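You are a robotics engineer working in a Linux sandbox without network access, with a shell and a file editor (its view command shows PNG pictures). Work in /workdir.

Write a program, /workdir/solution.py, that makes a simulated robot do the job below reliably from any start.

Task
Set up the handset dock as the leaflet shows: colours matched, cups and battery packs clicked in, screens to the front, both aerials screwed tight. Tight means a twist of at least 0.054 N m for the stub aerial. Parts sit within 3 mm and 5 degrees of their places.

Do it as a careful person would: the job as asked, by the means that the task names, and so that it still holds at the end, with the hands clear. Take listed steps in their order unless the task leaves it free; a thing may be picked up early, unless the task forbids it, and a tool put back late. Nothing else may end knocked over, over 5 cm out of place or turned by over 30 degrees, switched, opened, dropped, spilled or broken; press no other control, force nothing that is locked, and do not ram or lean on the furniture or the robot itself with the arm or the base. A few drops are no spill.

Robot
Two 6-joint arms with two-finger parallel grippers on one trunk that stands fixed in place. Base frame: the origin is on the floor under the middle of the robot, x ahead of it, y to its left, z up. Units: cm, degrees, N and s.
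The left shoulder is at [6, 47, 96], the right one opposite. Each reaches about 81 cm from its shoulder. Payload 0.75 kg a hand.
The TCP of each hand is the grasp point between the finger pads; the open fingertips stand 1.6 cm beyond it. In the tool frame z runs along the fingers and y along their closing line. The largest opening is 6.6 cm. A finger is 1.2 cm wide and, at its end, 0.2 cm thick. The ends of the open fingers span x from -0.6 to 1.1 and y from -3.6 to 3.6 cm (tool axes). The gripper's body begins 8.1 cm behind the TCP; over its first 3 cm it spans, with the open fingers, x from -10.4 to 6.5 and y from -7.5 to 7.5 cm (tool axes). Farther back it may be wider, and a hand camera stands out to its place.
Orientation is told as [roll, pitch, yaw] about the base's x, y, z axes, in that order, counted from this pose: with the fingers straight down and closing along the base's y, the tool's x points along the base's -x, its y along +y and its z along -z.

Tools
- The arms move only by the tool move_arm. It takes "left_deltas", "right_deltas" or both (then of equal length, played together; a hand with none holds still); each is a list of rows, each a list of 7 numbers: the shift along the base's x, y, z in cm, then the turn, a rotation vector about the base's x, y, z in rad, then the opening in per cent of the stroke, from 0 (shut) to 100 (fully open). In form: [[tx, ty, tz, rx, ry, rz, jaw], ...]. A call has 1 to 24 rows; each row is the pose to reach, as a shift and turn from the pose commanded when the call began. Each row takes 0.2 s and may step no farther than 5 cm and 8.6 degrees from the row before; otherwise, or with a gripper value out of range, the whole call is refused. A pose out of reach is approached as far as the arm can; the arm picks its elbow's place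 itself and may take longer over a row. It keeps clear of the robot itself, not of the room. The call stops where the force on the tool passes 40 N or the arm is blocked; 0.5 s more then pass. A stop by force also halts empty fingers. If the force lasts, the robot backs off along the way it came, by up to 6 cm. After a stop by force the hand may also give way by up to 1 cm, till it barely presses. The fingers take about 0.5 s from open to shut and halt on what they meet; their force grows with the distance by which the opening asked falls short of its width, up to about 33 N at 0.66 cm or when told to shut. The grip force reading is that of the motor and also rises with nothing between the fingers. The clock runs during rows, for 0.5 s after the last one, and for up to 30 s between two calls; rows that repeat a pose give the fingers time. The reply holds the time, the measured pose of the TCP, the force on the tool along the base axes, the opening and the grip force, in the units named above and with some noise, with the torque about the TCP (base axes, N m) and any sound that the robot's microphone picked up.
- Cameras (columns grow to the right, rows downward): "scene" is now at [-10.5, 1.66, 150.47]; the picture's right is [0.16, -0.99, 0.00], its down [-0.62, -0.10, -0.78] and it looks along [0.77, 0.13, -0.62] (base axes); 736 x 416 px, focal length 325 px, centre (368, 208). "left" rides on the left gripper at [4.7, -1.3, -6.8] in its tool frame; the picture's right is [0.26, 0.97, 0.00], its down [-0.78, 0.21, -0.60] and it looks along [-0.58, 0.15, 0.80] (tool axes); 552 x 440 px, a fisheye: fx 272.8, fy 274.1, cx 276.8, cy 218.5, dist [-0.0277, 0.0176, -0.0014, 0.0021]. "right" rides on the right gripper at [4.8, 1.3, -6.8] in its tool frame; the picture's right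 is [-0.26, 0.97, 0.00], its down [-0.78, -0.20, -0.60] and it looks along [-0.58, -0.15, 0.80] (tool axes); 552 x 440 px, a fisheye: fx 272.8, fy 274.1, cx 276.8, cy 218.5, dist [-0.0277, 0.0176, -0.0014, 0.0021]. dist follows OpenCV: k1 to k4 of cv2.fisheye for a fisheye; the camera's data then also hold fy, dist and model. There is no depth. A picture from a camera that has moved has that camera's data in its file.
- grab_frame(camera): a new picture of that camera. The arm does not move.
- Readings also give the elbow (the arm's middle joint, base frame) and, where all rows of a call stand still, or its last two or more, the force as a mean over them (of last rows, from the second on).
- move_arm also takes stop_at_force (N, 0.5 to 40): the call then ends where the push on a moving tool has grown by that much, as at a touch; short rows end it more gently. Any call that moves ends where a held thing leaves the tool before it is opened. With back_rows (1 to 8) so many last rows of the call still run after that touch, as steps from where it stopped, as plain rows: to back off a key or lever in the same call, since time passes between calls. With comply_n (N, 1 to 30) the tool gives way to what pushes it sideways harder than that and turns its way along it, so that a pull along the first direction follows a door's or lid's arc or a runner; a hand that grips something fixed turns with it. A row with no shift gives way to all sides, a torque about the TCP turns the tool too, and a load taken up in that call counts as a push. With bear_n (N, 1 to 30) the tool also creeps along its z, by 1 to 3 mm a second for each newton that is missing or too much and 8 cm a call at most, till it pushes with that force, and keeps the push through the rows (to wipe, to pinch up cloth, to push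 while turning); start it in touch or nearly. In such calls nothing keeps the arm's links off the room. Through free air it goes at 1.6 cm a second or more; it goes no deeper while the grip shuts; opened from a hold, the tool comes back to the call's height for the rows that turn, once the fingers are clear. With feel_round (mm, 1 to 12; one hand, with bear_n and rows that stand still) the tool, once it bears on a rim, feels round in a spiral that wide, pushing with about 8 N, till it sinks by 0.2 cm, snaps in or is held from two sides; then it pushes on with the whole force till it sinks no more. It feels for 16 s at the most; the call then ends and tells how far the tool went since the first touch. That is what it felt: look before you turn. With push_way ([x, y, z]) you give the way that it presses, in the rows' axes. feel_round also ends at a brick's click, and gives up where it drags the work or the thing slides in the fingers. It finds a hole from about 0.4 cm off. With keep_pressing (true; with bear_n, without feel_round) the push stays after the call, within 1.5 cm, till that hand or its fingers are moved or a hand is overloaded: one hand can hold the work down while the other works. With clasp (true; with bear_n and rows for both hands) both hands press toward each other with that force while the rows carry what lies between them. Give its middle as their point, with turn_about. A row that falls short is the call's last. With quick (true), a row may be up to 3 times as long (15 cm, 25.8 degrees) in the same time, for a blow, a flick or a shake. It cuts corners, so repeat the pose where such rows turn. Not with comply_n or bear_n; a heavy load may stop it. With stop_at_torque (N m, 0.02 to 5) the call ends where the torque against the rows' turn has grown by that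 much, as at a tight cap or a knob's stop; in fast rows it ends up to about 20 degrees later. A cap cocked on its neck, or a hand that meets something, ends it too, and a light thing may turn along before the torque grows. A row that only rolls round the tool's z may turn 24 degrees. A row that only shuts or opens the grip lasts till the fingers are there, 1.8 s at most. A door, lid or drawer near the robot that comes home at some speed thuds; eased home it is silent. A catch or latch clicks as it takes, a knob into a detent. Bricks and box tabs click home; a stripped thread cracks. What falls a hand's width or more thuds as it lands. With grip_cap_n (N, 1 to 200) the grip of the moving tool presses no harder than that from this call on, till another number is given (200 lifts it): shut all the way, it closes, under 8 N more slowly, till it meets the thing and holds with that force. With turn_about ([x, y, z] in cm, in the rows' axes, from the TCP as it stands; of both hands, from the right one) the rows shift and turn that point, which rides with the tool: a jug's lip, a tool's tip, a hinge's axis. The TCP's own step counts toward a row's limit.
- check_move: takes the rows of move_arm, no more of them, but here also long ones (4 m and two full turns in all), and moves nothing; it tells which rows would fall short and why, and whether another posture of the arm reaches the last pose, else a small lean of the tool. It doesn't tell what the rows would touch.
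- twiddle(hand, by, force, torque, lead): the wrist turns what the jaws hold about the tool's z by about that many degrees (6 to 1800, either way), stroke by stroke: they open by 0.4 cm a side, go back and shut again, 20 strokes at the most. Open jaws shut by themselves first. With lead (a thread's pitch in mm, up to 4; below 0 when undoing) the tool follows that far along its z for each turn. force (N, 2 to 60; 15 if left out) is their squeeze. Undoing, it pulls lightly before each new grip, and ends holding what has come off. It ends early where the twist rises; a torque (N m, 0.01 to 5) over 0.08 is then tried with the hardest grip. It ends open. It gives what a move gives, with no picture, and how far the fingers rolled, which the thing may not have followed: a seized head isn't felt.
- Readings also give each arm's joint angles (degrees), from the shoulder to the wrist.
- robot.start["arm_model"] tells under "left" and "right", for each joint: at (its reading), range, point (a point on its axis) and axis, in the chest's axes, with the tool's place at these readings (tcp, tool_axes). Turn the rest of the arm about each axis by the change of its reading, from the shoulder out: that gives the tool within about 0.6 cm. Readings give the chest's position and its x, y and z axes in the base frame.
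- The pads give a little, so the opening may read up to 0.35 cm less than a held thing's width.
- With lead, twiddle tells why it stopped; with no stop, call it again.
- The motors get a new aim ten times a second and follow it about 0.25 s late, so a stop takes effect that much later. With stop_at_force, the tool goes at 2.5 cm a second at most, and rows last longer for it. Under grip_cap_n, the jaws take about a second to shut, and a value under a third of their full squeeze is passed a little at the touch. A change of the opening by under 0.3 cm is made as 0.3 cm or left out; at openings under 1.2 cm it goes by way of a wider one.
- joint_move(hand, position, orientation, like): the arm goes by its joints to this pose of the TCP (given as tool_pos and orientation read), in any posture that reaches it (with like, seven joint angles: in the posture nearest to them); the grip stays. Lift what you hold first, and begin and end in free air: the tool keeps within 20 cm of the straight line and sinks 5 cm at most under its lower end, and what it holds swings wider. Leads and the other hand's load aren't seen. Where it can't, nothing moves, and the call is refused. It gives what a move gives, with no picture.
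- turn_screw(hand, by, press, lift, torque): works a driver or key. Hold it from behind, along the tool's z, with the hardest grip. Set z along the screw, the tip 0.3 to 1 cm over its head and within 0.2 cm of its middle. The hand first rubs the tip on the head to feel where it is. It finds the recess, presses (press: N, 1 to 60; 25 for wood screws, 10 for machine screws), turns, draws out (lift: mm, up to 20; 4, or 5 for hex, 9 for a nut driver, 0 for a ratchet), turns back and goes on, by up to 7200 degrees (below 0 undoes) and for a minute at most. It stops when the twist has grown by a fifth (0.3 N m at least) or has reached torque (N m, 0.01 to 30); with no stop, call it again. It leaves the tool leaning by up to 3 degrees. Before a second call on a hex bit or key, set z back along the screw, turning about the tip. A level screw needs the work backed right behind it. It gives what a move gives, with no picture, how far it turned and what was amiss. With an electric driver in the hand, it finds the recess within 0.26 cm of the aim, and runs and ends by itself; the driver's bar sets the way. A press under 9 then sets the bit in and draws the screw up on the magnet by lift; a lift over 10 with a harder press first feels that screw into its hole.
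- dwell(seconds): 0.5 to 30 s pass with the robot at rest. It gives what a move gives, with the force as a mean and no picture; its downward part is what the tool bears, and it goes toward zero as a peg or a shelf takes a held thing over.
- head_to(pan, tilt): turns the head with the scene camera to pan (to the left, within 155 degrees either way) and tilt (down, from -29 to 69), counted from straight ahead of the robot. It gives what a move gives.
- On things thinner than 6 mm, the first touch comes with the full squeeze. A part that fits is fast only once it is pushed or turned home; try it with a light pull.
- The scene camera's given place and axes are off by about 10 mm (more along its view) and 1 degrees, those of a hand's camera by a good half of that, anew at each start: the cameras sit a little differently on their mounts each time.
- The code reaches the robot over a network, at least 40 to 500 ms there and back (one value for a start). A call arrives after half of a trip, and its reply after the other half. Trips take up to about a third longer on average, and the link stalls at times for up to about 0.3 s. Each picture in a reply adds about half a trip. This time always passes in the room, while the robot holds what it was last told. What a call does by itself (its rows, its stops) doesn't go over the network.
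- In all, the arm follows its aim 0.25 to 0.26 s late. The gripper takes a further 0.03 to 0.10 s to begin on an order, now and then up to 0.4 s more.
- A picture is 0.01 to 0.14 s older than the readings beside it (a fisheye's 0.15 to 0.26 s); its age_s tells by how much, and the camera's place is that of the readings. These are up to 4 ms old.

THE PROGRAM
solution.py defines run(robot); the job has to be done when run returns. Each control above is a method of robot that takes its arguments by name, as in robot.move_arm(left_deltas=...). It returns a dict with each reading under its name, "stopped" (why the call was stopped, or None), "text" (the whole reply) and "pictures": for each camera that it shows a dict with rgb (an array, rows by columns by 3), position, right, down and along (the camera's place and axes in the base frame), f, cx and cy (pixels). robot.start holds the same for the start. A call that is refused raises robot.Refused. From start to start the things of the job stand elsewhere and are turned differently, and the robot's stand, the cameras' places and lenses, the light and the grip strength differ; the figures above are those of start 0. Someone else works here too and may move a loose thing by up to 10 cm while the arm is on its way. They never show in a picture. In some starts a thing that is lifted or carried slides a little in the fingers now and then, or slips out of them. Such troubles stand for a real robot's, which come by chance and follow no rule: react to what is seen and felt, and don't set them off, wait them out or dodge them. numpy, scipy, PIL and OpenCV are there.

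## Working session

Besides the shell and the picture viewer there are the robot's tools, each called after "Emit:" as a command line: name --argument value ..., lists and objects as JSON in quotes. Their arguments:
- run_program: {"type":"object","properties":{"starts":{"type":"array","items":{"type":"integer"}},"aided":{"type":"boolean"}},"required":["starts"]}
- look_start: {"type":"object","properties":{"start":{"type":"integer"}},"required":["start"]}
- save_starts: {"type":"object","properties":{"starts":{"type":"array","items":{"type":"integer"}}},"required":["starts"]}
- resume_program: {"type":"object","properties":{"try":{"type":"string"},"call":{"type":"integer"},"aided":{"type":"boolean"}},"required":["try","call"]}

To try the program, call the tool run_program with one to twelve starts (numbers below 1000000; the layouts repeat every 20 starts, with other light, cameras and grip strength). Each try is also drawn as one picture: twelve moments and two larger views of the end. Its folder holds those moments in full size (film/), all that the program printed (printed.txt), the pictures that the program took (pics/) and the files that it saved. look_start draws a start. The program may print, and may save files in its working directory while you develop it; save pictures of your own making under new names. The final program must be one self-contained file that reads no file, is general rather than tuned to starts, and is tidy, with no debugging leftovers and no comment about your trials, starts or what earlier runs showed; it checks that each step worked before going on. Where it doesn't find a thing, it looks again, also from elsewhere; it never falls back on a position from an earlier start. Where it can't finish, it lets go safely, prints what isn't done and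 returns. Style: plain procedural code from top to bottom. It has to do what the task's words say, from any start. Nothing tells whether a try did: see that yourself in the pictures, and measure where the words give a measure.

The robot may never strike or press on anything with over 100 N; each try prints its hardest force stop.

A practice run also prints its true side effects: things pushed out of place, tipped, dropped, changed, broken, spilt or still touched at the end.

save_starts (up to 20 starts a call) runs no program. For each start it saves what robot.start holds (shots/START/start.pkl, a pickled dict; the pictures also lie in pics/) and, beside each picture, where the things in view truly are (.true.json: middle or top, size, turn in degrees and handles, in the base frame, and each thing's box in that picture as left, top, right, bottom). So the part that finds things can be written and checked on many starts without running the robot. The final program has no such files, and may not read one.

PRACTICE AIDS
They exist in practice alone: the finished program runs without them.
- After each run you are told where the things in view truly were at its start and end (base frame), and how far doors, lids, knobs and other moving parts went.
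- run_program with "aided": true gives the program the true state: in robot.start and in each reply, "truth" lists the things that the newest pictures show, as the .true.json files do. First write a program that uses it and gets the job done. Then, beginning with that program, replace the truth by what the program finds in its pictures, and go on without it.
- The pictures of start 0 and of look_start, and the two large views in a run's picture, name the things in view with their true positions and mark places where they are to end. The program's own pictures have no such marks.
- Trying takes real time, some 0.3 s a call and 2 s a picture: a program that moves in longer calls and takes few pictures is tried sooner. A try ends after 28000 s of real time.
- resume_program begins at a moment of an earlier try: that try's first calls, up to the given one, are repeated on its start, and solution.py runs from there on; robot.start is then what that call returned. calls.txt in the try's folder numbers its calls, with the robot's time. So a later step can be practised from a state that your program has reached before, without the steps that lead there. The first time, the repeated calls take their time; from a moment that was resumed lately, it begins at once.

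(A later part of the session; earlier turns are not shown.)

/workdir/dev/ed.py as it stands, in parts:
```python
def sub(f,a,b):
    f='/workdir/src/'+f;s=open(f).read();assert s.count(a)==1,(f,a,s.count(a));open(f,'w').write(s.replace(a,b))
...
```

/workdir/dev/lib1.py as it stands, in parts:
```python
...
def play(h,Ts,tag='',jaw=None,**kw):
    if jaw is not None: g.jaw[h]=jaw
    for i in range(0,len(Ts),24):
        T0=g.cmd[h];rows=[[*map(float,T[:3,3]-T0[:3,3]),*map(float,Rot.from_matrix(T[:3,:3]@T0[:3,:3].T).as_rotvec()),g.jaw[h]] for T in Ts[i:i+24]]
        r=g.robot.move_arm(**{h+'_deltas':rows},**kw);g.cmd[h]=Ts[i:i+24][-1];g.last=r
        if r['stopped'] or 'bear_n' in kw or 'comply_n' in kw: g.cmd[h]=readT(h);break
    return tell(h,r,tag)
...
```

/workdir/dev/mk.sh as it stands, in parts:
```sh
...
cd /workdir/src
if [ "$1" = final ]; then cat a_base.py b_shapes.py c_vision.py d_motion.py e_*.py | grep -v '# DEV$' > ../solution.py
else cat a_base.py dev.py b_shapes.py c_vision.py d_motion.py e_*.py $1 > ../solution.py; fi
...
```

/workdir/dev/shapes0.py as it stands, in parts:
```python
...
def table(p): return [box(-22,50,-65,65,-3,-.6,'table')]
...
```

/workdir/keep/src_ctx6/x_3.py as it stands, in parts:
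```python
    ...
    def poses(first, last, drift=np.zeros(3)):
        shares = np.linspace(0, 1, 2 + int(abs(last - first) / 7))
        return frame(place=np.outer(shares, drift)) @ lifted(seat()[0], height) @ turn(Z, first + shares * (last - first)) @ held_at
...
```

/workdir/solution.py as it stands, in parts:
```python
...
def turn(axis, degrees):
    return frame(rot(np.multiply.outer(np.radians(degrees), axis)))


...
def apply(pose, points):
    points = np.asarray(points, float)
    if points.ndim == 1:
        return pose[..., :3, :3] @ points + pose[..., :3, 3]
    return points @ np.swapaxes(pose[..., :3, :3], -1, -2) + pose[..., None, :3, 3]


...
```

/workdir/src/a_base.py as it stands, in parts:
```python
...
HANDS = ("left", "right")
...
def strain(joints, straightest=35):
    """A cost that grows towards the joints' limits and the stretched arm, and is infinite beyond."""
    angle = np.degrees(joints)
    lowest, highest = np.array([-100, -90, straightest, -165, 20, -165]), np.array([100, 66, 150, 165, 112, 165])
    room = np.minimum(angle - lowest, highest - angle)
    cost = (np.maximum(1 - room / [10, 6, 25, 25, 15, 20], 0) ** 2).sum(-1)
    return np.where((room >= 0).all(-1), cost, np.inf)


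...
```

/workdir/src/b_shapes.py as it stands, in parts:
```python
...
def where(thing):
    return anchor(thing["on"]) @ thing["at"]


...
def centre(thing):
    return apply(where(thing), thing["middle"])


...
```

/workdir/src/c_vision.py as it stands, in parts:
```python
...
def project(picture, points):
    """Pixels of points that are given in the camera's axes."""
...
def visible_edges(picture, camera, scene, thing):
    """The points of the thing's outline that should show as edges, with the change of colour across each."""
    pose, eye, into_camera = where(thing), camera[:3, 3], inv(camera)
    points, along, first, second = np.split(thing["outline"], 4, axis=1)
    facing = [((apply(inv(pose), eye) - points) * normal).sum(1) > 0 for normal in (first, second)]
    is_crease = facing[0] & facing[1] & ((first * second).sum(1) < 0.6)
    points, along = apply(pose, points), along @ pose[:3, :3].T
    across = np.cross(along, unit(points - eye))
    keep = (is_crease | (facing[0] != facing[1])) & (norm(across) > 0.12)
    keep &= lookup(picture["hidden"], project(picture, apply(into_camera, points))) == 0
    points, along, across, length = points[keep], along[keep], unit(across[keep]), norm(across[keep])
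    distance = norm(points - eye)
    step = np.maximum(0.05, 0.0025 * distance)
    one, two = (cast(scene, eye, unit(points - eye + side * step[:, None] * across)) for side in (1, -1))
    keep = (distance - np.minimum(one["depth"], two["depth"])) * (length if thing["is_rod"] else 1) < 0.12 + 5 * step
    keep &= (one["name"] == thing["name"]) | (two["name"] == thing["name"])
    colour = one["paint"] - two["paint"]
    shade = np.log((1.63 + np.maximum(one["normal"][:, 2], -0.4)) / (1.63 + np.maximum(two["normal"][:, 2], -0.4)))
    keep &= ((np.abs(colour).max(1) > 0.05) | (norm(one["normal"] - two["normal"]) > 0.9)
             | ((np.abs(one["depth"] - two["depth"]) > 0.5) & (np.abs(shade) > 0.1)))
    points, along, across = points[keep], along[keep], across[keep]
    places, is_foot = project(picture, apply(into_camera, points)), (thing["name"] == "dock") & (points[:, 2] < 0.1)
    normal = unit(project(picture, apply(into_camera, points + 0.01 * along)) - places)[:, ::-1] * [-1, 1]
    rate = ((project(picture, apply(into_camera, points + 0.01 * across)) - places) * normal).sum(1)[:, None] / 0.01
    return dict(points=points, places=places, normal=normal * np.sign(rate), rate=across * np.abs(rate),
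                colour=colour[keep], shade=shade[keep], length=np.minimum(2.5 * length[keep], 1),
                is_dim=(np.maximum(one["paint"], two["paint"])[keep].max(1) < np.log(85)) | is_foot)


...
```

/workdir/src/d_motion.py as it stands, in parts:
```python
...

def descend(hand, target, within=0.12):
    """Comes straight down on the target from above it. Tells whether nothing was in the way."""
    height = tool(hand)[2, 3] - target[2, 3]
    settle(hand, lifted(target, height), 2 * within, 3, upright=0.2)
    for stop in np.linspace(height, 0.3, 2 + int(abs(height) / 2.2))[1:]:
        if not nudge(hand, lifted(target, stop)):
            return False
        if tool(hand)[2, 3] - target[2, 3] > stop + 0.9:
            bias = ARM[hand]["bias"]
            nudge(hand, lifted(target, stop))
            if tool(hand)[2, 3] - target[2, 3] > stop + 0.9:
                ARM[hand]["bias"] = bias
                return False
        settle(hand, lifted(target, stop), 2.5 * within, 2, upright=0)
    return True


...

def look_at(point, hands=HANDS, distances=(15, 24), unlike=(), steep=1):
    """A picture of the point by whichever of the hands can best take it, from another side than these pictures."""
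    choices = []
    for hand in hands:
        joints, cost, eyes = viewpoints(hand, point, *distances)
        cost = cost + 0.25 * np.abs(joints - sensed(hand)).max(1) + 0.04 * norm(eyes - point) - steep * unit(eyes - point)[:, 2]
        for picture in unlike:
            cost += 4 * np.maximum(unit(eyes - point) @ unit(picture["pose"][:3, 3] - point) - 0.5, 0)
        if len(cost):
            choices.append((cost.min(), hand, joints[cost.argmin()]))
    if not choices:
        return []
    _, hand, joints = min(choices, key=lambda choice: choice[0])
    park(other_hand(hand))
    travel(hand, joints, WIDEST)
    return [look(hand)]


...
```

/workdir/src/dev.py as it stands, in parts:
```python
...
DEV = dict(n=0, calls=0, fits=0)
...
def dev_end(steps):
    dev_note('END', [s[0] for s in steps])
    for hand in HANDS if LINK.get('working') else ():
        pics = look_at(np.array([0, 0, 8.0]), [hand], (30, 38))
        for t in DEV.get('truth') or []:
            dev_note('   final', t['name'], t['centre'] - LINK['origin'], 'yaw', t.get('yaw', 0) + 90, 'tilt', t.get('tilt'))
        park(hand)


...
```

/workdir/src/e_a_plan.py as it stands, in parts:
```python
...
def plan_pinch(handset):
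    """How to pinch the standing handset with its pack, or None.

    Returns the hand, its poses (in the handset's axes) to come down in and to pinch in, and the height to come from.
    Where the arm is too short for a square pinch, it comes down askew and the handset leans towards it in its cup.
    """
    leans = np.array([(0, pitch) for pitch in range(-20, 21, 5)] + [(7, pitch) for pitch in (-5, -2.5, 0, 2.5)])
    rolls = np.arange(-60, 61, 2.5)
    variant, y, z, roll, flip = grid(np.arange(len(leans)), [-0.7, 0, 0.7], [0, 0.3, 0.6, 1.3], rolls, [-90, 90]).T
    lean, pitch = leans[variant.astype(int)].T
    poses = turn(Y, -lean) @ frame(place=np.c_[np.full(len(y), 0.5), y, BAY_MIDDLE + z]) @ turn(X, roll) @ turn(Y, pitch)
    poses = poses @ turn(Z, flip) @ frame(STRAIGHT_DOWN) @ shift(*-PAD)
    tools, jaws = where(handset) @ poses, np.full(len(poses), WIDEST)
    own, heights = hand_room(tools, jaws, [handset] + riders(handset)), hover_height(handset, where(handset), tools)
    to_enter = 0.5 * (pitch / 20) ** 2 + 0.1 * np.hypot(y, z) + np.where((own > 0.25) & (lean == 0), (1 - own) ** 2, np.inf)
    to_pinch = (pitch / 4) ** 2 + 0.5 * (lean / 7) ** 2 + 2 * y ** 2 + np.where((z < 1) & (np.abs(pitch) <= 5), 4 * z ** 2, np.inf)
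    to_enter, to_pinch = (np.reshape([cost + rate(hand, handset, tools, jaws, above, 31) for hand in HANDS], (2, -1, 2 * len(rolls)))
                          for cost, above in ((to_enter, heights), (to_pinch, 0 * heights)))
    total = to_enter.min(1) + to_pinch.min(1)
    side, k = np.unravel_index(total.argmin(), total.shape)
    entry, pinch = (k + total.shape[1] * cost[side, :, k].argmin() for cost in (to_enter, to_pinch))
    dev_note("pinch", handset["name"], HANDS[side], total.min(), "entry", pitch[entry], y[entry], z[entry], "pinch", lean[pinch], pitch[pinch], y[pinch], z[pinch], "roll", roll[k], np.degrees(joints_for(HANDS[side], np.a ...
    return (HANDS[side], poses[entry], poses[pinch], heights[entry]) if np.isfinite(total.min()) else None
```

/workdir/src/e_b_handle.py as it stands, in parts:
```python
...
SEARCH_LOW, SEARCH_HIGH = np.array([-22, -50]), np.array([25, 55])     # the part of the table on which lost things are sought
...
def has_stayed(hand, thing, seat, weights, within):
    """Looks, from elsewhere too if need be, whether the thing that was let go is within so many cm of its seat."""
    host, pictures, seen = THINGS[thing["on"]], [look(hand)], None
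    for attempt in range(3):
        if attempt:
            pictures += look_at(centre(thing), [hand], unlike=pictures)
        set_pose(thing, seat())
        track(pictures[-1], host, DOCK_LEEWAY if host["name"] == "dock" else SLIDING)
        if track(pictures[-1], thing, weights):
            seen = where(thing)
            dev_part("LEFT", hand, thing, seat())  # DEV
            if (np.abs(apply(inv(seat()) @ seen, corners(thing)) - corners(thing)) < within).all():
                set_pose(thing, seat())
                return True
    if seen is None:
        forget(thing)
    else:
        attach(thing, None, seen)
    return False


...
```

```bash
cd /workdir/dev; python3 - <<'E'
from ed import *
sub('a_base.py','''    room = np.minimum(angle - lowest, highest - angle)
    cost = (np.maximum(1 - room / [10, 6, 25, 25, 15, 20], 0) ** 2).sum(-1)
    return np.where((room >= 0).all(-1), cost, np.inf)''','''    margin = np.minimum(angle - lowest, highest - angle)
    cost = (np.maximum(1 - margin / [10, 6, 25, 25, 15, 20], 0) ** 2).sum(-1)
    return np.where((margin >= 0).all(-1), cost, np.inf)''')
sub('c_vision.py','    rate = ((project(','    scale = ((project(')
sub('c_vision.py','normal=normal * np.sign(rate), rate=across * np.abs(rate),','normal=normal * np.sign(scale), rate=across * np.abs(scale),')
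sub('e_a_plan.py','entry, pinch = (k + total','entry, last = (k + total')
sub('e_a_plan.py','poses[entry], poses[pinch], heights','poses[entry], poses[last], heights')
s=open('/workdir/src/e_a_plan.py').read().replace('[pinch]','[last]');open('/workdir/src/e_a_plan.py','w').write(s)
sub('d_motion.py','def descend(hand, target, within=0.12):','def descend(hand, target, within):')
sub('d_motion.py','def look_at(point, hands=HANDS, distances=(15, 24), unlike=(), steep=1):','def look_at(point, hands, distances, unlike, steep=1):')
sub('e_b_handle.py','look_at(centre(thing), [hand], unlike=pictures)','look_at(centre(thing), [hand], (15, 24), pictures)')
sub('dev.py','[hand], (30, 38))','[hand], (30, 38), [])')
E
cd ..; python3 -m black --version 2>&1 | head -1; grep -n "look_at" src/x_stress.py; awk 'length>120 && !/# DEV$/ {print FILENAME":"FNR":"$0}' src/[a-e]_*.py | sed 's/^src\///'
```

```text
python3.13: No module named black
b_shapes.py:28:    return np.array([[x + radius * np.cos(angle), y + radius * np.sin(angle), z] for z, radius in profile for angle in angles])
b_shapes.py:53:              np.vstack([box((1.9, inner), (-2.68, 2.68), (CUP_FLOOR, top)) for inner, top in ((1.38, 3.95), (1.6, 4.2))])]
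b_shapes.py:54:    solids += [np.vstack([box((-1.9, 1.9), (side * 3.1, side * inner), (CUP_FLOOR, top)) for inner, top in ((2.68, 3.95), (2.88, 4.2))])
b_shapes.py:64:        (label([BAY_FLOOR], (-1.59, 1.59), (4.39, 10), X), "black"), (label([1.3], (-0.91, 0.91), (10.72, 11.35), X), "orange"),
b_shapes.py:65:        (label([-1.3], (-2.33, 2.33), (0.7, 12.33), -X), "panel"), (label([-1.32], (-2.02, 2.02), (7.35, 12), -X), "screen"),
b_shapes.py:70:    return [(box((0, 1.2), (-1.8, 1.8), (-3.02, 3.02), 0.08), "black"), (box((1, 1.8), (-2.09, 2.09), (-3.29, 3.29), 0.09), "black"),
b_shapes.py:75:    return [(rod(0, 0, (0, 0.2), (0.5, 0.36), (8.4, 0.36)), colour), (rod(0, 0, (8.4, 0.52), (9.8, 0.52), (10, 0.33)), colour)]
b_shapes.py:79:    return [(rod(0, 0, (0, 0.79), (1.45, 0.79)), "black"), (rod(0, 0, (1.45, 0.68), (8.85, 0.48), (9.2, 0.27)), "black")]
b_shapes.py:83:    """Rows for points along the edges of a convex solid: place, direction, and the normals of the two faces that meet there."""
b_shapes.py:108:        outline=edges[np.unique(np.c_[edges[:, :3], edges[:, 6:9] + edges[:, 9:]].round(3), axis=0, return_index=True)[1]],
c_vision.py:16:    return np.stack([picture["f"] * scale * x + picture["cx"], picture.get("fy", picture["f"]) * scale * y + picture["cy"]], -1)
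c_vision.py:26:    return image[np.clip(places[..., 1] + 0.5, 0, height - 1).astype(int), np.clip(places[..., 0] + 0.5, 0, width - 1).astype(int)]
c_vision.py:54:    picture.update(hand=hand, joints=solve_joints(inv(SHOULDER[hand]) @ picture["pose"] @ inv(arm["given_mount"]), True))
c_vision.py:80:        seen = lookup(picture["log"], places[lookup(picture["hidden"], places) == 0]) - np.log(np.array(PAINT["wood"]) + 10)
c_vision.py:120:        seen["paint"][index], seen["tint"][index], seen["name"][index] = thing["paint"][solid], thing["tint"][solid], thing["name"]
c_vision.py:164:        profile = profile + cv2.remap(picture["log"], places, None, cv2.INTER_LINEAR, borderMode=cv2.BORDER_REPLICATE) / 3
c_vision.py:200:    """Moves the thing, within its leeway, till its edges and those of what is clicked to it lie on those of the pictures.
c_vision.py:219:                    slopes[:, index] = sign * np.c_[edges["rate"], np.cross(edges["points"] - pivots[index], edges["rate"])]
c_vision.py:232:        met = (response * (np.abs(offsets - (slopes @ change)[:, None]) < np.maximum(0.8, 0.05 * scale)[:, None])).max(1) > 0.4
c_vision.py:272:                       grid([-4.4, -3.0], np.add.outer(list(BAYS.values()), [-3.2, -1.8, 1.0, 2.3]).ravel(), [DOCK_TOP])]
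c_vision.py:273:        paint = cast([(THINGS[name], np.eye(4)) for name in ("board", "dock")], 1e2 * Z, unit(points - 1e2 * Z))["paint"]
c_vision.py:301:    image = np.where(own, 1.0 - explained, np.where(np.isin(tints(picture), thing["tint"][thing["tint"] > 0]), 0, 0.7 * covered - 1))
c_vision.py:349:    """Fits a thing that should lie within its leeway, or so many times that; if held, it may have slid down in the fingers.
c_vision.py:354:    arm, expected, is_held, is_dock = ARM[picture["hand"]], where(thing), rides_on(thing, picture["hand"]), thing["name"] == "dock"
c_vision.py:359:        return thing["credit"] - handicap * thing["shown"], {key: thing[key] for key in ("at", "support", "shown", "credit")}, camera
c_vision.py:366:        poses = moved(expected, spread * RANDOM.multivariate_normal(np.zeros(6), np.linalg.inv(weights), 1500), centre(thing))
c_vision.py:368:            poses[0] = climb(lambda poses: dock_likeness(picture, inv(picture["pose"]) @ poses), poses, [1, 1, 0, 0, 0, 0.05], np.zeros(3))[0]
c_vision.py:388:    """The likeliest poses, by its outline alone, of the thing resting so high over the ground within these bounds, with their merits."""
c_vision.py:398:            votes = np.maximum(votes, 0) + cv2.dilate(seen.sum(0).reshape(len(np.unique(places[:, 0])), -1), np.ones((9, 9))).ravel()
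c_vision.py:407:                guesses.append(climb(score, seeds, [0.6, 0.6, 0, lean, lean, 0.12], thing["middle"], 5, 300 if lean else 80))
c_vision.py:428:            results.append((thing["credit"] * match ** 2 * (1.3 if is_as_before and not thing["is_doubtful"] else 1), where(thing)))
c_vision.py:445:        if merit < max(0.2, 0.6 * first_merit) or (results and norm(middle - apply(results[0][1], thing["middle"])) > 4):
c_vision.py:447:        views = [picture for picture, image in zip(pictures, images) if silhouette_score(thing, [picture], [image], pose[None]) > 0.1]
c_vision.py:453:                leaning, _ = climb(partial(silhouette_score, thing, pictures, images), pose[None], spread, thing["middle"], 10, 400)
d_motion.py:30:    body = np.vstack([fill([-2.4, -7.7, -11.1], [2.8, 7.7, -8.0], 1.55), fill([-10.6, -2.4, -13], [-5.6, 2.4, -8.4], 1.4),
d_motion.py:98:    others = [other for other in placed() if other["kind"] != "ground" and other is not thing and not rides_on(other, thing["name"])]
d_motion.py:110:        centres, radii, wanted = np.concatenate([centres, carried], 1), np.r_[radii, spheres[:, 3]], np.r_[wanted, [4.5] * len(spheres)]
d_motion.py:129:    LINK["clicks"] += any(word in line for line in reply["text"].splitlines() if "heard" in line for word in ("snap", "click"))
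d_motion.py:140:        swing = Rotation.from_matrix(poses[1:, :3, :3] @ np.swapaxes(poses[:-1, :3, :3], 1, 2)).magnitude().max() / 0.125
d_motion.py:195:    """Learns how far off their aim the joints settle; those that came more than the least angle have used up their play."""
d_motion.py:255:    """Takes the tool through these close poses, the first of which is about where it is, with a push (N) at the pads."""
d_motion.py:302:    """Joint angles from which the hand's camera has a clear view of the point, with their costs and the camera's places."""
d_motion.py:311:    scene = [(thing, pose) for thing, pose in present_scene() if (np.abs(apply(inv(pose), point) - thing["middle"]) > thing["half"] + 0.3).any()]
d_motion.py:321:        cost = cost + 0.25 * np.abs(joints - sensed(hand)).max(1) + 0.04 * norm(eyes - point) - steep * unit(eyes - point)[:, 2]
d_motion.py:379:        return np.r_[np.c_[error[:, :3, 3] / 0.06, Rotation.from_matrix(error[:, :3, :3]).as_rotvec() / 0.004].ravel(), values]
e_a_plan.py:12:    stylus=[(Y, 0.98, (0, 0, 9.0), 0.7, 0.1), (Y, 0.74, (0, 0, 6.8), 0.7, 0.03), (Y, 0.74, (0, 0, 5), 0.7, 0), (Y, 0.74, (0, 0, 6), 0.1, 0.7)],
e_a_plan.py:29:    own = hand_room(where(thing) @ poses, jaws, [other for other in placed() if other is thing or rides_on(other, thing["name"])])
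e_a_plan.py:71:    """For each grasp, the widest arc through which the hand can turn the aerial: its anticlockwise end and its width (degrees)."""
e_a_plan.py:74:    free = rate(hand, aerial, tools.reshape(-1, 4, 4), np.full(count, STROKE_JAW), np.full(count, 4.5)).reshape(72, -1) < 1.6
e_a_plan.py:104:    Returns the hand, the grasp, the poses to take it from and to, and whether that is the goal; None if there is no way.
e_a_plan.py:111:        costs, spun = (np.stack(column, 1) for column in zip(*[rate_grasps(hand, thing, poses, grasps) for hand in HANDS]))
e_a_plan.py:148:    poses = turn(Y, -lean) @ frame(place=np.c_[np.full(len(y), 0.5), y, BAY_MIDDLE + z]) @ turn(X, roll) @ turn(Y, pitch)
e_a_plan.py:152:    to_enter = 0.5 * (pitch / 20) ** 2 + 0.1 * np.hypot(y, z) + np.where((own > 0.25) & (lean == 0), (1 - own) ** 2, np.inf)
e_a_plan.py:153:    to_pinch = (pitch / 4) ** 2 + 0.5 * (lean / 7) ** 2 + 2 * y ** 2 + np.where((z < 1) & (np.abs(pitch) <= 5), 4 * z ** 2, np.inf)
e_a_plan.py:154:    to_enter, to_pinch = (np.reshape([cost + rate(hand, handset, tools, jaws, above, 31) for hand in HANDS], (2, -1, 2 * len(rolls)))
e_b_handle.py:5:SEARCH_LOW, SEARCH_HIGH = np.array([-22, -50]), np.array([25, 55])     # the part of the table on which lost things are sought
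e_b_handle.py:16:    """Looks about a place from one side after another till it is clear how the thing lies. Returns the pictures if it was found."""
e_b_handle.py:30:    """Looks over the whole table. Returns the likeliest places at which the thing's colour shows, those on the board first."""
e_b_handle.py:44:    """Looks for a thing where it was last seen and then all over the table, and sees whether a loose pack still lies in it."""
e_b_handle.py:66:    """Sees where the dock or a handset on the board lies now. Tells whether nothing speaks against its being about where it was."""
e_b_handle.py:75:    """Sees how the thing lies in the fingers, and where the thing lies that is to take it. Tells whether both are about as expected."""
e_b_handle.py:130:    space = sum(thing_room(thing, frame(place=share * steps) @ pose, 5) for share in (0.3, 1)) + (ground_height(top + 1.6 * steps) >= 0)
e_b_handle.py:133:    tools = shift(*top) @ turn(Z, heading) @ turn(Y, lean) @ turn(Z, spin) @ frame(STRAIGHT_DOWN) @ shift(-PAD[0], 0, -FINGER[0, 0])
e_b_handle.py:152:    """Brings the open hand from so far above down to the pose target(), which goes with the host. Tells whether it got there."""
e_b_handle.py:207:            rated, spun = rate_grasps(hand, thing, lifted(poses, fall), dict(pose=inv(thing["at"])[None], jaw=np.array([jaw])))
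e_b_handle.py:248:    """Brings a loose thing over its goal in the host. Returns the hand that holds it there, the grasp and the goal, or None."""
e_bb_seat.py:5:HOPS = [np.zeros(3)] * 3 + [apply(turn(Z, 140 * k), (0.2 + 0.02 * k) * X) for k in range(9)]     # where to aim, try by try
e_bb_seat.py:19:    """Brings a box-shaped plug into its socket: one corner dips in, slides into the socket's corner, and the rest follows.
e_bb_seat.py:106:    """Lowers the held thing into a socket that is so deep, keeping so far aside once in. Tells whether it went down to the floor."""
e_bb_seat.py:110:        if all(sinks_to(hand, thing, seat, height, inside, (0, 3, 7)) for height in np.linspace(depth - 0.5, 0, 2 + int(depth / 1.2))[1:]):
e_c_job.py:39:        if slip_in(hand, cup, seat, np.array([1.9, 3.1]), POCKET_DEPTH, corner, dock, 2.6, 0.6) and LINK["clicks"] == clicks:
e_c_job.py:72:               key=lambda pack: 10 * len(pack["failed"]) + (norm(centre(pack) - centre(handset)) if is_placed(pack) else 200))
e_c_job.py:149:    """Clicks the pack into the handset in its cup. If the arm can't do it there, the handset is taken out for it and put back."""
e_c_job.py:180:    is_taken = any(aerial["on"] == "dock" and norm(centre(aerial) - aerial_seat(side)[:3, 3]) < 8 for aerial in of_kind("aerial"))
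e_c_job.py:203:        if not has_stayed(hand, aerial, lambda: lifted(seat()[0], THREAD_LENGTH / 2), leeway([0.2, 0.2, 0.3], [2, 2, 0.1]), [1, 1, 0.7]):
```

```bash
cd /workdir; sh dev/mk.sh final; cp solution.py /tmp/before.py; cd dev; python3 - <<'E'
from ed import *
D=[('b_shapes.py','Rows for points along the edges of a convex solid: place, direction, and the normals of the two faces that meet there.','Rows for points along the edges of a convex solid: place, direction, and the normals of the two faces there.'),
('c_vision.py','Moves the thing, within its leeway, till its edges and those of what is clicked to it lie on those of the pictures.','Moves the thing, within its leeway, till its edges and those of its cups lie on those of the pictures.'),
('c_vision.py','Fits a thing that should lie within its leeway, or so many times that; if held, it may have slid down in the fingers.','Fits a thing that should lie within its leeway, or so many times that; if held, it may have slid down.'),
('c_vision.py','The likeliest poses, by its outline alone, of the thing resting so high over the ground within these bounds, with their merits.','The likeliest poses and their merits, by outline alone, of the thing resting so high within these bounds.'),
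('d_motion.py','Learns how far off their aim the joints settle; those that came more than the least angle have used up their play.','Learns how far off their aim the joints settle; those that came over the least angle have used up their play.'),
('d_motion.py','Takes the tool through these close poses, the first of which is about where it is, with a push (N) at the pads.','Takes the tool through these close poses, the first being about where it is, with a push (N) at the pads.'),
('d_motion.py',"Joint angles from which the hand's camera has a clear view of the point, with their costs and the camera's places.","Joint angles that give the hand's camera a clear view of the point, their costs and the camera's places."),
('e_a_plan.py','For each grasp, the widest arc through which the hand can turn the aerial: its anticlockwise end and its width (degrees).','For each grasp, the widest arc (degrees) that the hand can turn the aerial: its anticlockwise end and width.'),
('e_a_plan.py','Returns the hand, the grasp, the poses to take it from and to, and whether that is the goal; None if there is no way.','Returns the hand, the grasp, the poses to take it from and to, and whether that is the goal; or None.'),
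('e_b_handle.py','SEARCH_LOW, SEARCH_HIGH = np.array([-22, -50]), np.array([25, 55])     # the part of the table on which lost things are sought','SEARCH_LOW, SEARCH_HIGH = np.array([-22, -50]), np.array([25, 55])     # where on the table lost things are sought'),
('e_b_handle.py','Looks about a place from one side after another till it is clear how the thing lies. Returns the pictures if it was found.','Looks about a place from side after side till it is clear how the thing lies. If found, returns the pictures.'),
('e_b_handle.py',"Looks over the whole table. Returns the likeliest places at which the thing's colour shows, those on the board first.","Looks over the whole table. Returns the places at which the thing's colour shows, those on the board first."),
('e_b_handle.py','Looks for a thing where it was last seen and then all over the table, and sees whether a loose pack still lies in it.','Looks for a thing where it was last, then all over the table, and sees whether a loose pack is still in it.'),
('e_b_handle.py','Sees where the dock or a handset on the board lies now. Tells whether nothing speaks against its being about where it was.','Sees where the dock or a handset on the board lies now. Tells whether it seems to be about where it was.'),
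('e_b_handle.py','Sees how the thing lies in the fingers, and where the thing lies that is to take it. Tells whether both are about as expected.','Sees how the thing lies in the fingers, and where its host lies. Tells whether both are about as expected.'),
('e_b_handle.py','Brings the open hand from so far above down to the pose target(), which goes with the host. Tells whether it got there.','Brings the open hand from so far above down to target(), which goes with the host. Tells whether it did.'),
('e_b_handle.py','Brings a loose thing over its goal in the host. Returns the hand that holds it there, the grasp and the goal, or None.','Brings a loose thing over its goal in the host. Returns the hand that holds it, grasp and goal; or None.'),
('e_bb_seat.py','HOPS = [np.zeros(3)] * 3 + [apply(turn(Z, 140 * k), (0.2 + 0.02 * k) * X) for k in range(9)]     # where to aim, try by try','# Where to aim at a socket, one go after another.\nHOPS = [np.zeros(3)] * 3 + [apply(turn(Z, 140 * k), (0.2 + 0.02 * k) * X) for k in range(9)]'),
('e_bb_seat.py',"Brings a box-shaped plug into its socket: one corner dips in, slides into the socket's corner, and the rest follows.","Brings a box-shaped plug into its socket: a corner dips in, slides to the socket's corner, and the rest follows."),
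('e_bb_seat.py','Lowers the held thing into a socket that is so deep, keeping so far aside once in. Tells whether it went down to the floor.','Lowers the held thing into a socket so deep, keeping so far aside once in. Tells whether it got to the floor.'),
('e_c_job.py',"Clicks the pack into the handset in its cup. If the arm can't do it there, the handset is taken out for it and put back.","Clicks the pack into the handset in its cup; if that can't be done there, takes the handset out for it."),
]
for f,a,b in D: sub(f,a,b)
E
cat > wrap.py <<'E'
import glob,re
def breaks(l):
    st=[];q=None;out=[]
    for i,c in enumerate(l):
        if q: q=None if c==q else q;continue
        if c in '"\'': q=c
        elif c in '([{': st.append(i+1)
        elif c in ')]}':
            if st: st.pop()
        elif c==' ' and st:
            pen=0 if l[i:i+5]==' for ' else 0.1 if l[i:i+4]==' if ' and ' else ' not in l[i:] else 0.3 if l[i-1]==',' else 1.0 if re.match(r' (\+|-|and|or|<|&) ',l[i:]) else None
            if pen is not None and i<=120 and st[-1]+len(l)-i-1<=120: out.append((len(st)+pen+0.012*abs(i-(st[-1]+len(l)-i)),i,st[-1]))
    return out
for f in sorted(glob.glob('/workdir/src/[a-e]_*.py')):
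    L=open(f).read().split('\n')
    for k,l in enumerate(L):
        if len(l)>120 and not l.endswith('# DEV'):
            b=breaks(l)
            if b and '"""' not in l:
                _,i,ind=min(b);L[k]=l[:i]+'\n'+' '*ind+l[i+1:];print(L[k])
            else: print('!!!!',f[13:],l)
    open(f,'w').write('\n'.join(L))
E
python3 wrap.py
```

```text
2090 solution.py
    return np.array([[x + radius * np.cos(angle), y + radius * np.sin(angle), z]
                     for z, radius in profile for angle in angles])
              np.vstack([box((1.9, inner), (-2.68, 2.68), (CUP_FLOOR, top))
                         for inner, top in ((1.38, 3.95), (1.6, 4.2))])]
    solids += [np.vstack([box((-1.9, 1.9), (side * 3.1, side * inner), (CUP_FLOOR, top))
                          for inner, top in ((2.68, 3.95), (2.88, 4.2))])
        (label([BAY_FLOOR], (-1.59, 1.59), (4.39, 10), X),
         "black"), (label([1.3], (-0.91, 0.91), (10.72, 11.35), X), "orange"),
        (label([-1.3], (-2.33, 2.33), (0.7, 12.33), -X),
         "panel"), (label([-1.32], (-2.02, 2.02), (7.35, 12), -X), "screen"),
    return [(box((0, 1.2), (-1.8, 1.8), (-3.02, 3.02), 0.08), "black"),
            (box((1, 1.8), (-2.09, 2.09), (-3.29, 3.29), 0.09), "black"),
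    return [(rod(0, 0, (0, 0.2), (0.5, 0.36), (8.4, 0.36)), colour),
            (rod(0, 0, (8.4, 0.52), (9.8, 0.52), (10, 0.33)), colour)]
    return [(rod(0, 0, (0, 0.79), (1.45, 0.79)), "black"),
            (rod(0, 0, (1.45, 0.68), (8.85, 0.48), (9.2, 0.27)), "black")]
        outline=edges[np.unique(np.c_[edges[:, :3], edges[:, 6:9] + edges[:, 9:]].round(3),
                                axis=0, return_index=True)[1]],
    return np.stack([picture["f"] * scale * x + picture["cx"],
                     picture.get("fy", picture["f"]) * scale * y + picture["cy"]], -1)
    return image[np.clip(places[..., 1] + 0.5, 0, height - 1).astype(int),
                 np.clip(places[..., 0] + 0.5, 0, width - 1).astype(int)]
    picture.update(hand=hand,
                   joints=solve_joints(inv(SHOULDER[hand]) @ picture["pose"] @ inv(arm["given_mount"]), True))
        seen = lookup(picture["log"],
                      places[lookup(picture["hidden"], places) == 0]) - np.log(np.array(PAINT["wood"]) + 10)
!!!! c_vision.py         seen["paint"][index], seen["tint"][index], seen["name"][index] = thing["paint"][solid], thing["tint"][solid], thing["name"]
        profile = profile + cv2.remap(picture["log"], places, None, cv2.INTER_LINEAR,
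                                      borderMode=cv2.BORDER_REPLICATE) / 3
                    slopes[:, index] = sign * np.c_[edges["rate"],
                                                    np.cross(edges["points"] - pivots[index], edges["rate"])]
        met = (response * (np.abs(offsets - (slopes @ change)[:, None])
                           < np.maximum(0.8, 0.05 * scale)[:, None])).max(1) > 0.4
                       grid([-4.4, -3.0],
                            np.add.outer(list(BAYS.values()), [-3.2, -1.8, 1.0, 2.3]).ravel(), [DOCK_TOP])]
        paint = cast([(THINGS[name], np.eye(4)) for name in ("board", "dock")],
                     1e2 * Z, unit(points - 1e2 * Z))["paint"]
    image = np.where(own, 1.0 - explained,
                     np.where(np.isin(tints(picture), thing["tint"][thing["tint"] > 0]), 0, 0.7 * covered - 1))
!!!! c_vision.py     arm, expected, is_held, is_dock = ARM[picture["hand"]], where(thing), rides_on(thing, picture["hand"]), thing["name"] == "dock"
        return thing["credit"] - handicap * thing["shown"], {key: thing[key]
                                                             for key in ("at", "support", "shown", "credit")}, camera
        poses = moved(expected, spread * RANDOM.multivariate_normal(np.zeros(6), np.linalg.inv(weights), 1500),
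                      centre(thing))
            poses[0] = climb(lambda poses: dock_likeness(picture, inv(picture["pose"]) @ poses),
                             poses, [1, 1, 0, 0, 0, 0.05], np.zeros(3))[0]
            votes = np.maximum(votes, 0) + cv2.dilate(seen.sum(0).reshape(len(np.unique(places[:, 0])), -1),
                                                      np.ones((9, 9))).ravel()
                guesses.append(climb(score, seeds, [0.6, 0.6, 0, lean, lean, 0.12],
                                     thing["middle"], 5, 300 if lean else 80))
            results.append((thing["credit"] * match ** 2 * (1.3 if is_as_before and not thing["is_doubtful"] else 1),
                            where(thing)))
        if merit < max(0.2,
                       0.6 * first_merit) or (results and norm(middle - apply(results[0][1], thing["middle"])) > 4):
        views = [picture for picture, image in zip(pictures, images)
                 if silhouette_score(thing, [picture], [image], pose[None]) > 0.1]
                leaning, _ = climb(partial(silhouette_score, thing, pictures, images),
                                   pose[None], spread, thing["middle"], 10, 400)
    body = np.vstack([fill([-2.4, -7.7, -11.1], [2.8, 7.7, -8.0], 1.55),
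                      fill([-10.6, -2.4, -13], [-5.6, 2.4, -8.4], 1.4),
    others = [other for other in placed()
              if other["kind"] != "ground" and other is not thing and not rides_on(other, thing["name"])]
        centres, radii, wanted = np.concatenate([centres, carried],
                                                1), np.r_[radii, spheres[:, 3]], np.r_[wanted, [4.5] * len(spheres)]
    LINK["clicks"] += any(word in line for line in reply["text"].splitlines()
                          if "heard" in line for word in ("snap", "click"))
        swing = Rotation.from_matrix(poses[1:, :3, :3] @ np.swapaxes(poses[:-1, :3, :3], 1,
                                                                     2)).magnitude().max() / 0.125
    scene = [(thing, pose) for thing, pose in present_scene()
             if (np.abs(apply(inv(pose), point) - thing["middle"]) > thing["half"] + 0.3).any()]
!!!! d_motion.py         cost = cost + 0.25 * np.abs(joints - sensed(hand)).max(1) + 0.04 * norm(eyes - point) - steep * unit(eyes - point)[:, 2]
        return np.r_[np.c_[error[:, :3, 3] / 0.06, Rotation.from_matrix(error[:, :3, :3]).as_rotvec() / 0.004].ravel(),
                     values]
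    stylus=[(Y, 0.98, (0, 0, 9.0), 0.7, 0.1), (Y, 0.74, (0, 0, 6.8), 0.7, 0.03),
            (Y, 0.74, (0, 0, 5), 0.7, 0), (Y, 0.74, (0, 0, 6), 0.1, 0.7)],
    own = hand_room(where(thing) @ poses, jaws,
                    [other for other in placed() if other is thing or rides_on(other, thing["name"])])
    free = rate(hand, aerial, tools.reshape(-1, 4, 4), np.full(count, STROKE_JAW),
                np.full(count, 4.5)).reshape(72, -1) < 1.6
        costs, spun = (np.stack(column, 1)
                       for column in zip(*[rate_grasps(hand, thing, poses, grasps) for hand in HANDS]))
    poses = turn(Y, -lean) @ frame(place=np.c_[np.full(len(y), 0.5), y, BAY_MIDDLE + z]) @ turn(X, roll) @ turn(Y,
                                                                                                                pitch)
    to_enter = 0.5 * (pitch / 20) ** 2 + 0.1 * np.hypot(y, z) + np.where((own > 0.25) & (lean == 0),
                                                                         (1 - own) ** 2, np.inf)
    to_pinch = (pitch / 4) ** 2 + 0.5 * (lean / 7) ** 2 + 2 * y ** 2 + np.where((z < 1) & (np.abs(pitch) <= 5),
                                                                                4 * z ** 2, np.inf)
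    to_enter, to_pinch = (np.reshape([cost + rate(hand, handset, tools, jaws, above, 31) for hand in HANDS],
                                     (2, -1, 2 * len(rolls)))
    space = sum(thing_room(thing, frame(place=share * steps) @ pose, 5)
                for share in (0.3, 1)) + (ground_height(top + 1.6 * steps) >= 0)
    tools = shift(*top) @ turn(Z, heading) @ turn(Y, lean) @ turn(Z, spin) @ frame(STRAIGHT_DOWN) @ shift(-PAD[0], 0,
                                                                                                          -FINGER[0, 0])
            rated, spun = rate_grasps(hand, thing, lifted(poses, fall),
                                      dict(pose=inv(thing["at"])[None], jaw=np.array([jaw])))
        if all(sinks_to(hand, thing, seat, height, inside, (0, 3, 7))
               for height in np.linspace(depth - 0.5, 0, 2 + int(depth / 1.2))[1:]):
        if slip_in(hand, cup, seat, np.array([1.9, 3.1]), POCKET_DEPTH,
                   corner, dock, 2.6, 0.6) and LINK["clicks"] == clicks:
               key=lambda pack: 10 * len(pack["failed"]) + (norm(centre(pack)
                                                                 - centre(handset)) if is_placed(pack) else 200))
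    is_taken = any(aerial["on"] == "dock" and norm(centre(aerial) - aerial_seat(side)[:3, 3]) < 8
                   for aerial in of_kind("aerial"))
        if not has_stayed(hand, aerial, lambda: lifted(seat()[0], THREAD_LENGTH / 2),
                          leeway([0.2, 0.2, 0.3], [2, 2, 0.1]), [1, 1, 0.7]):
```

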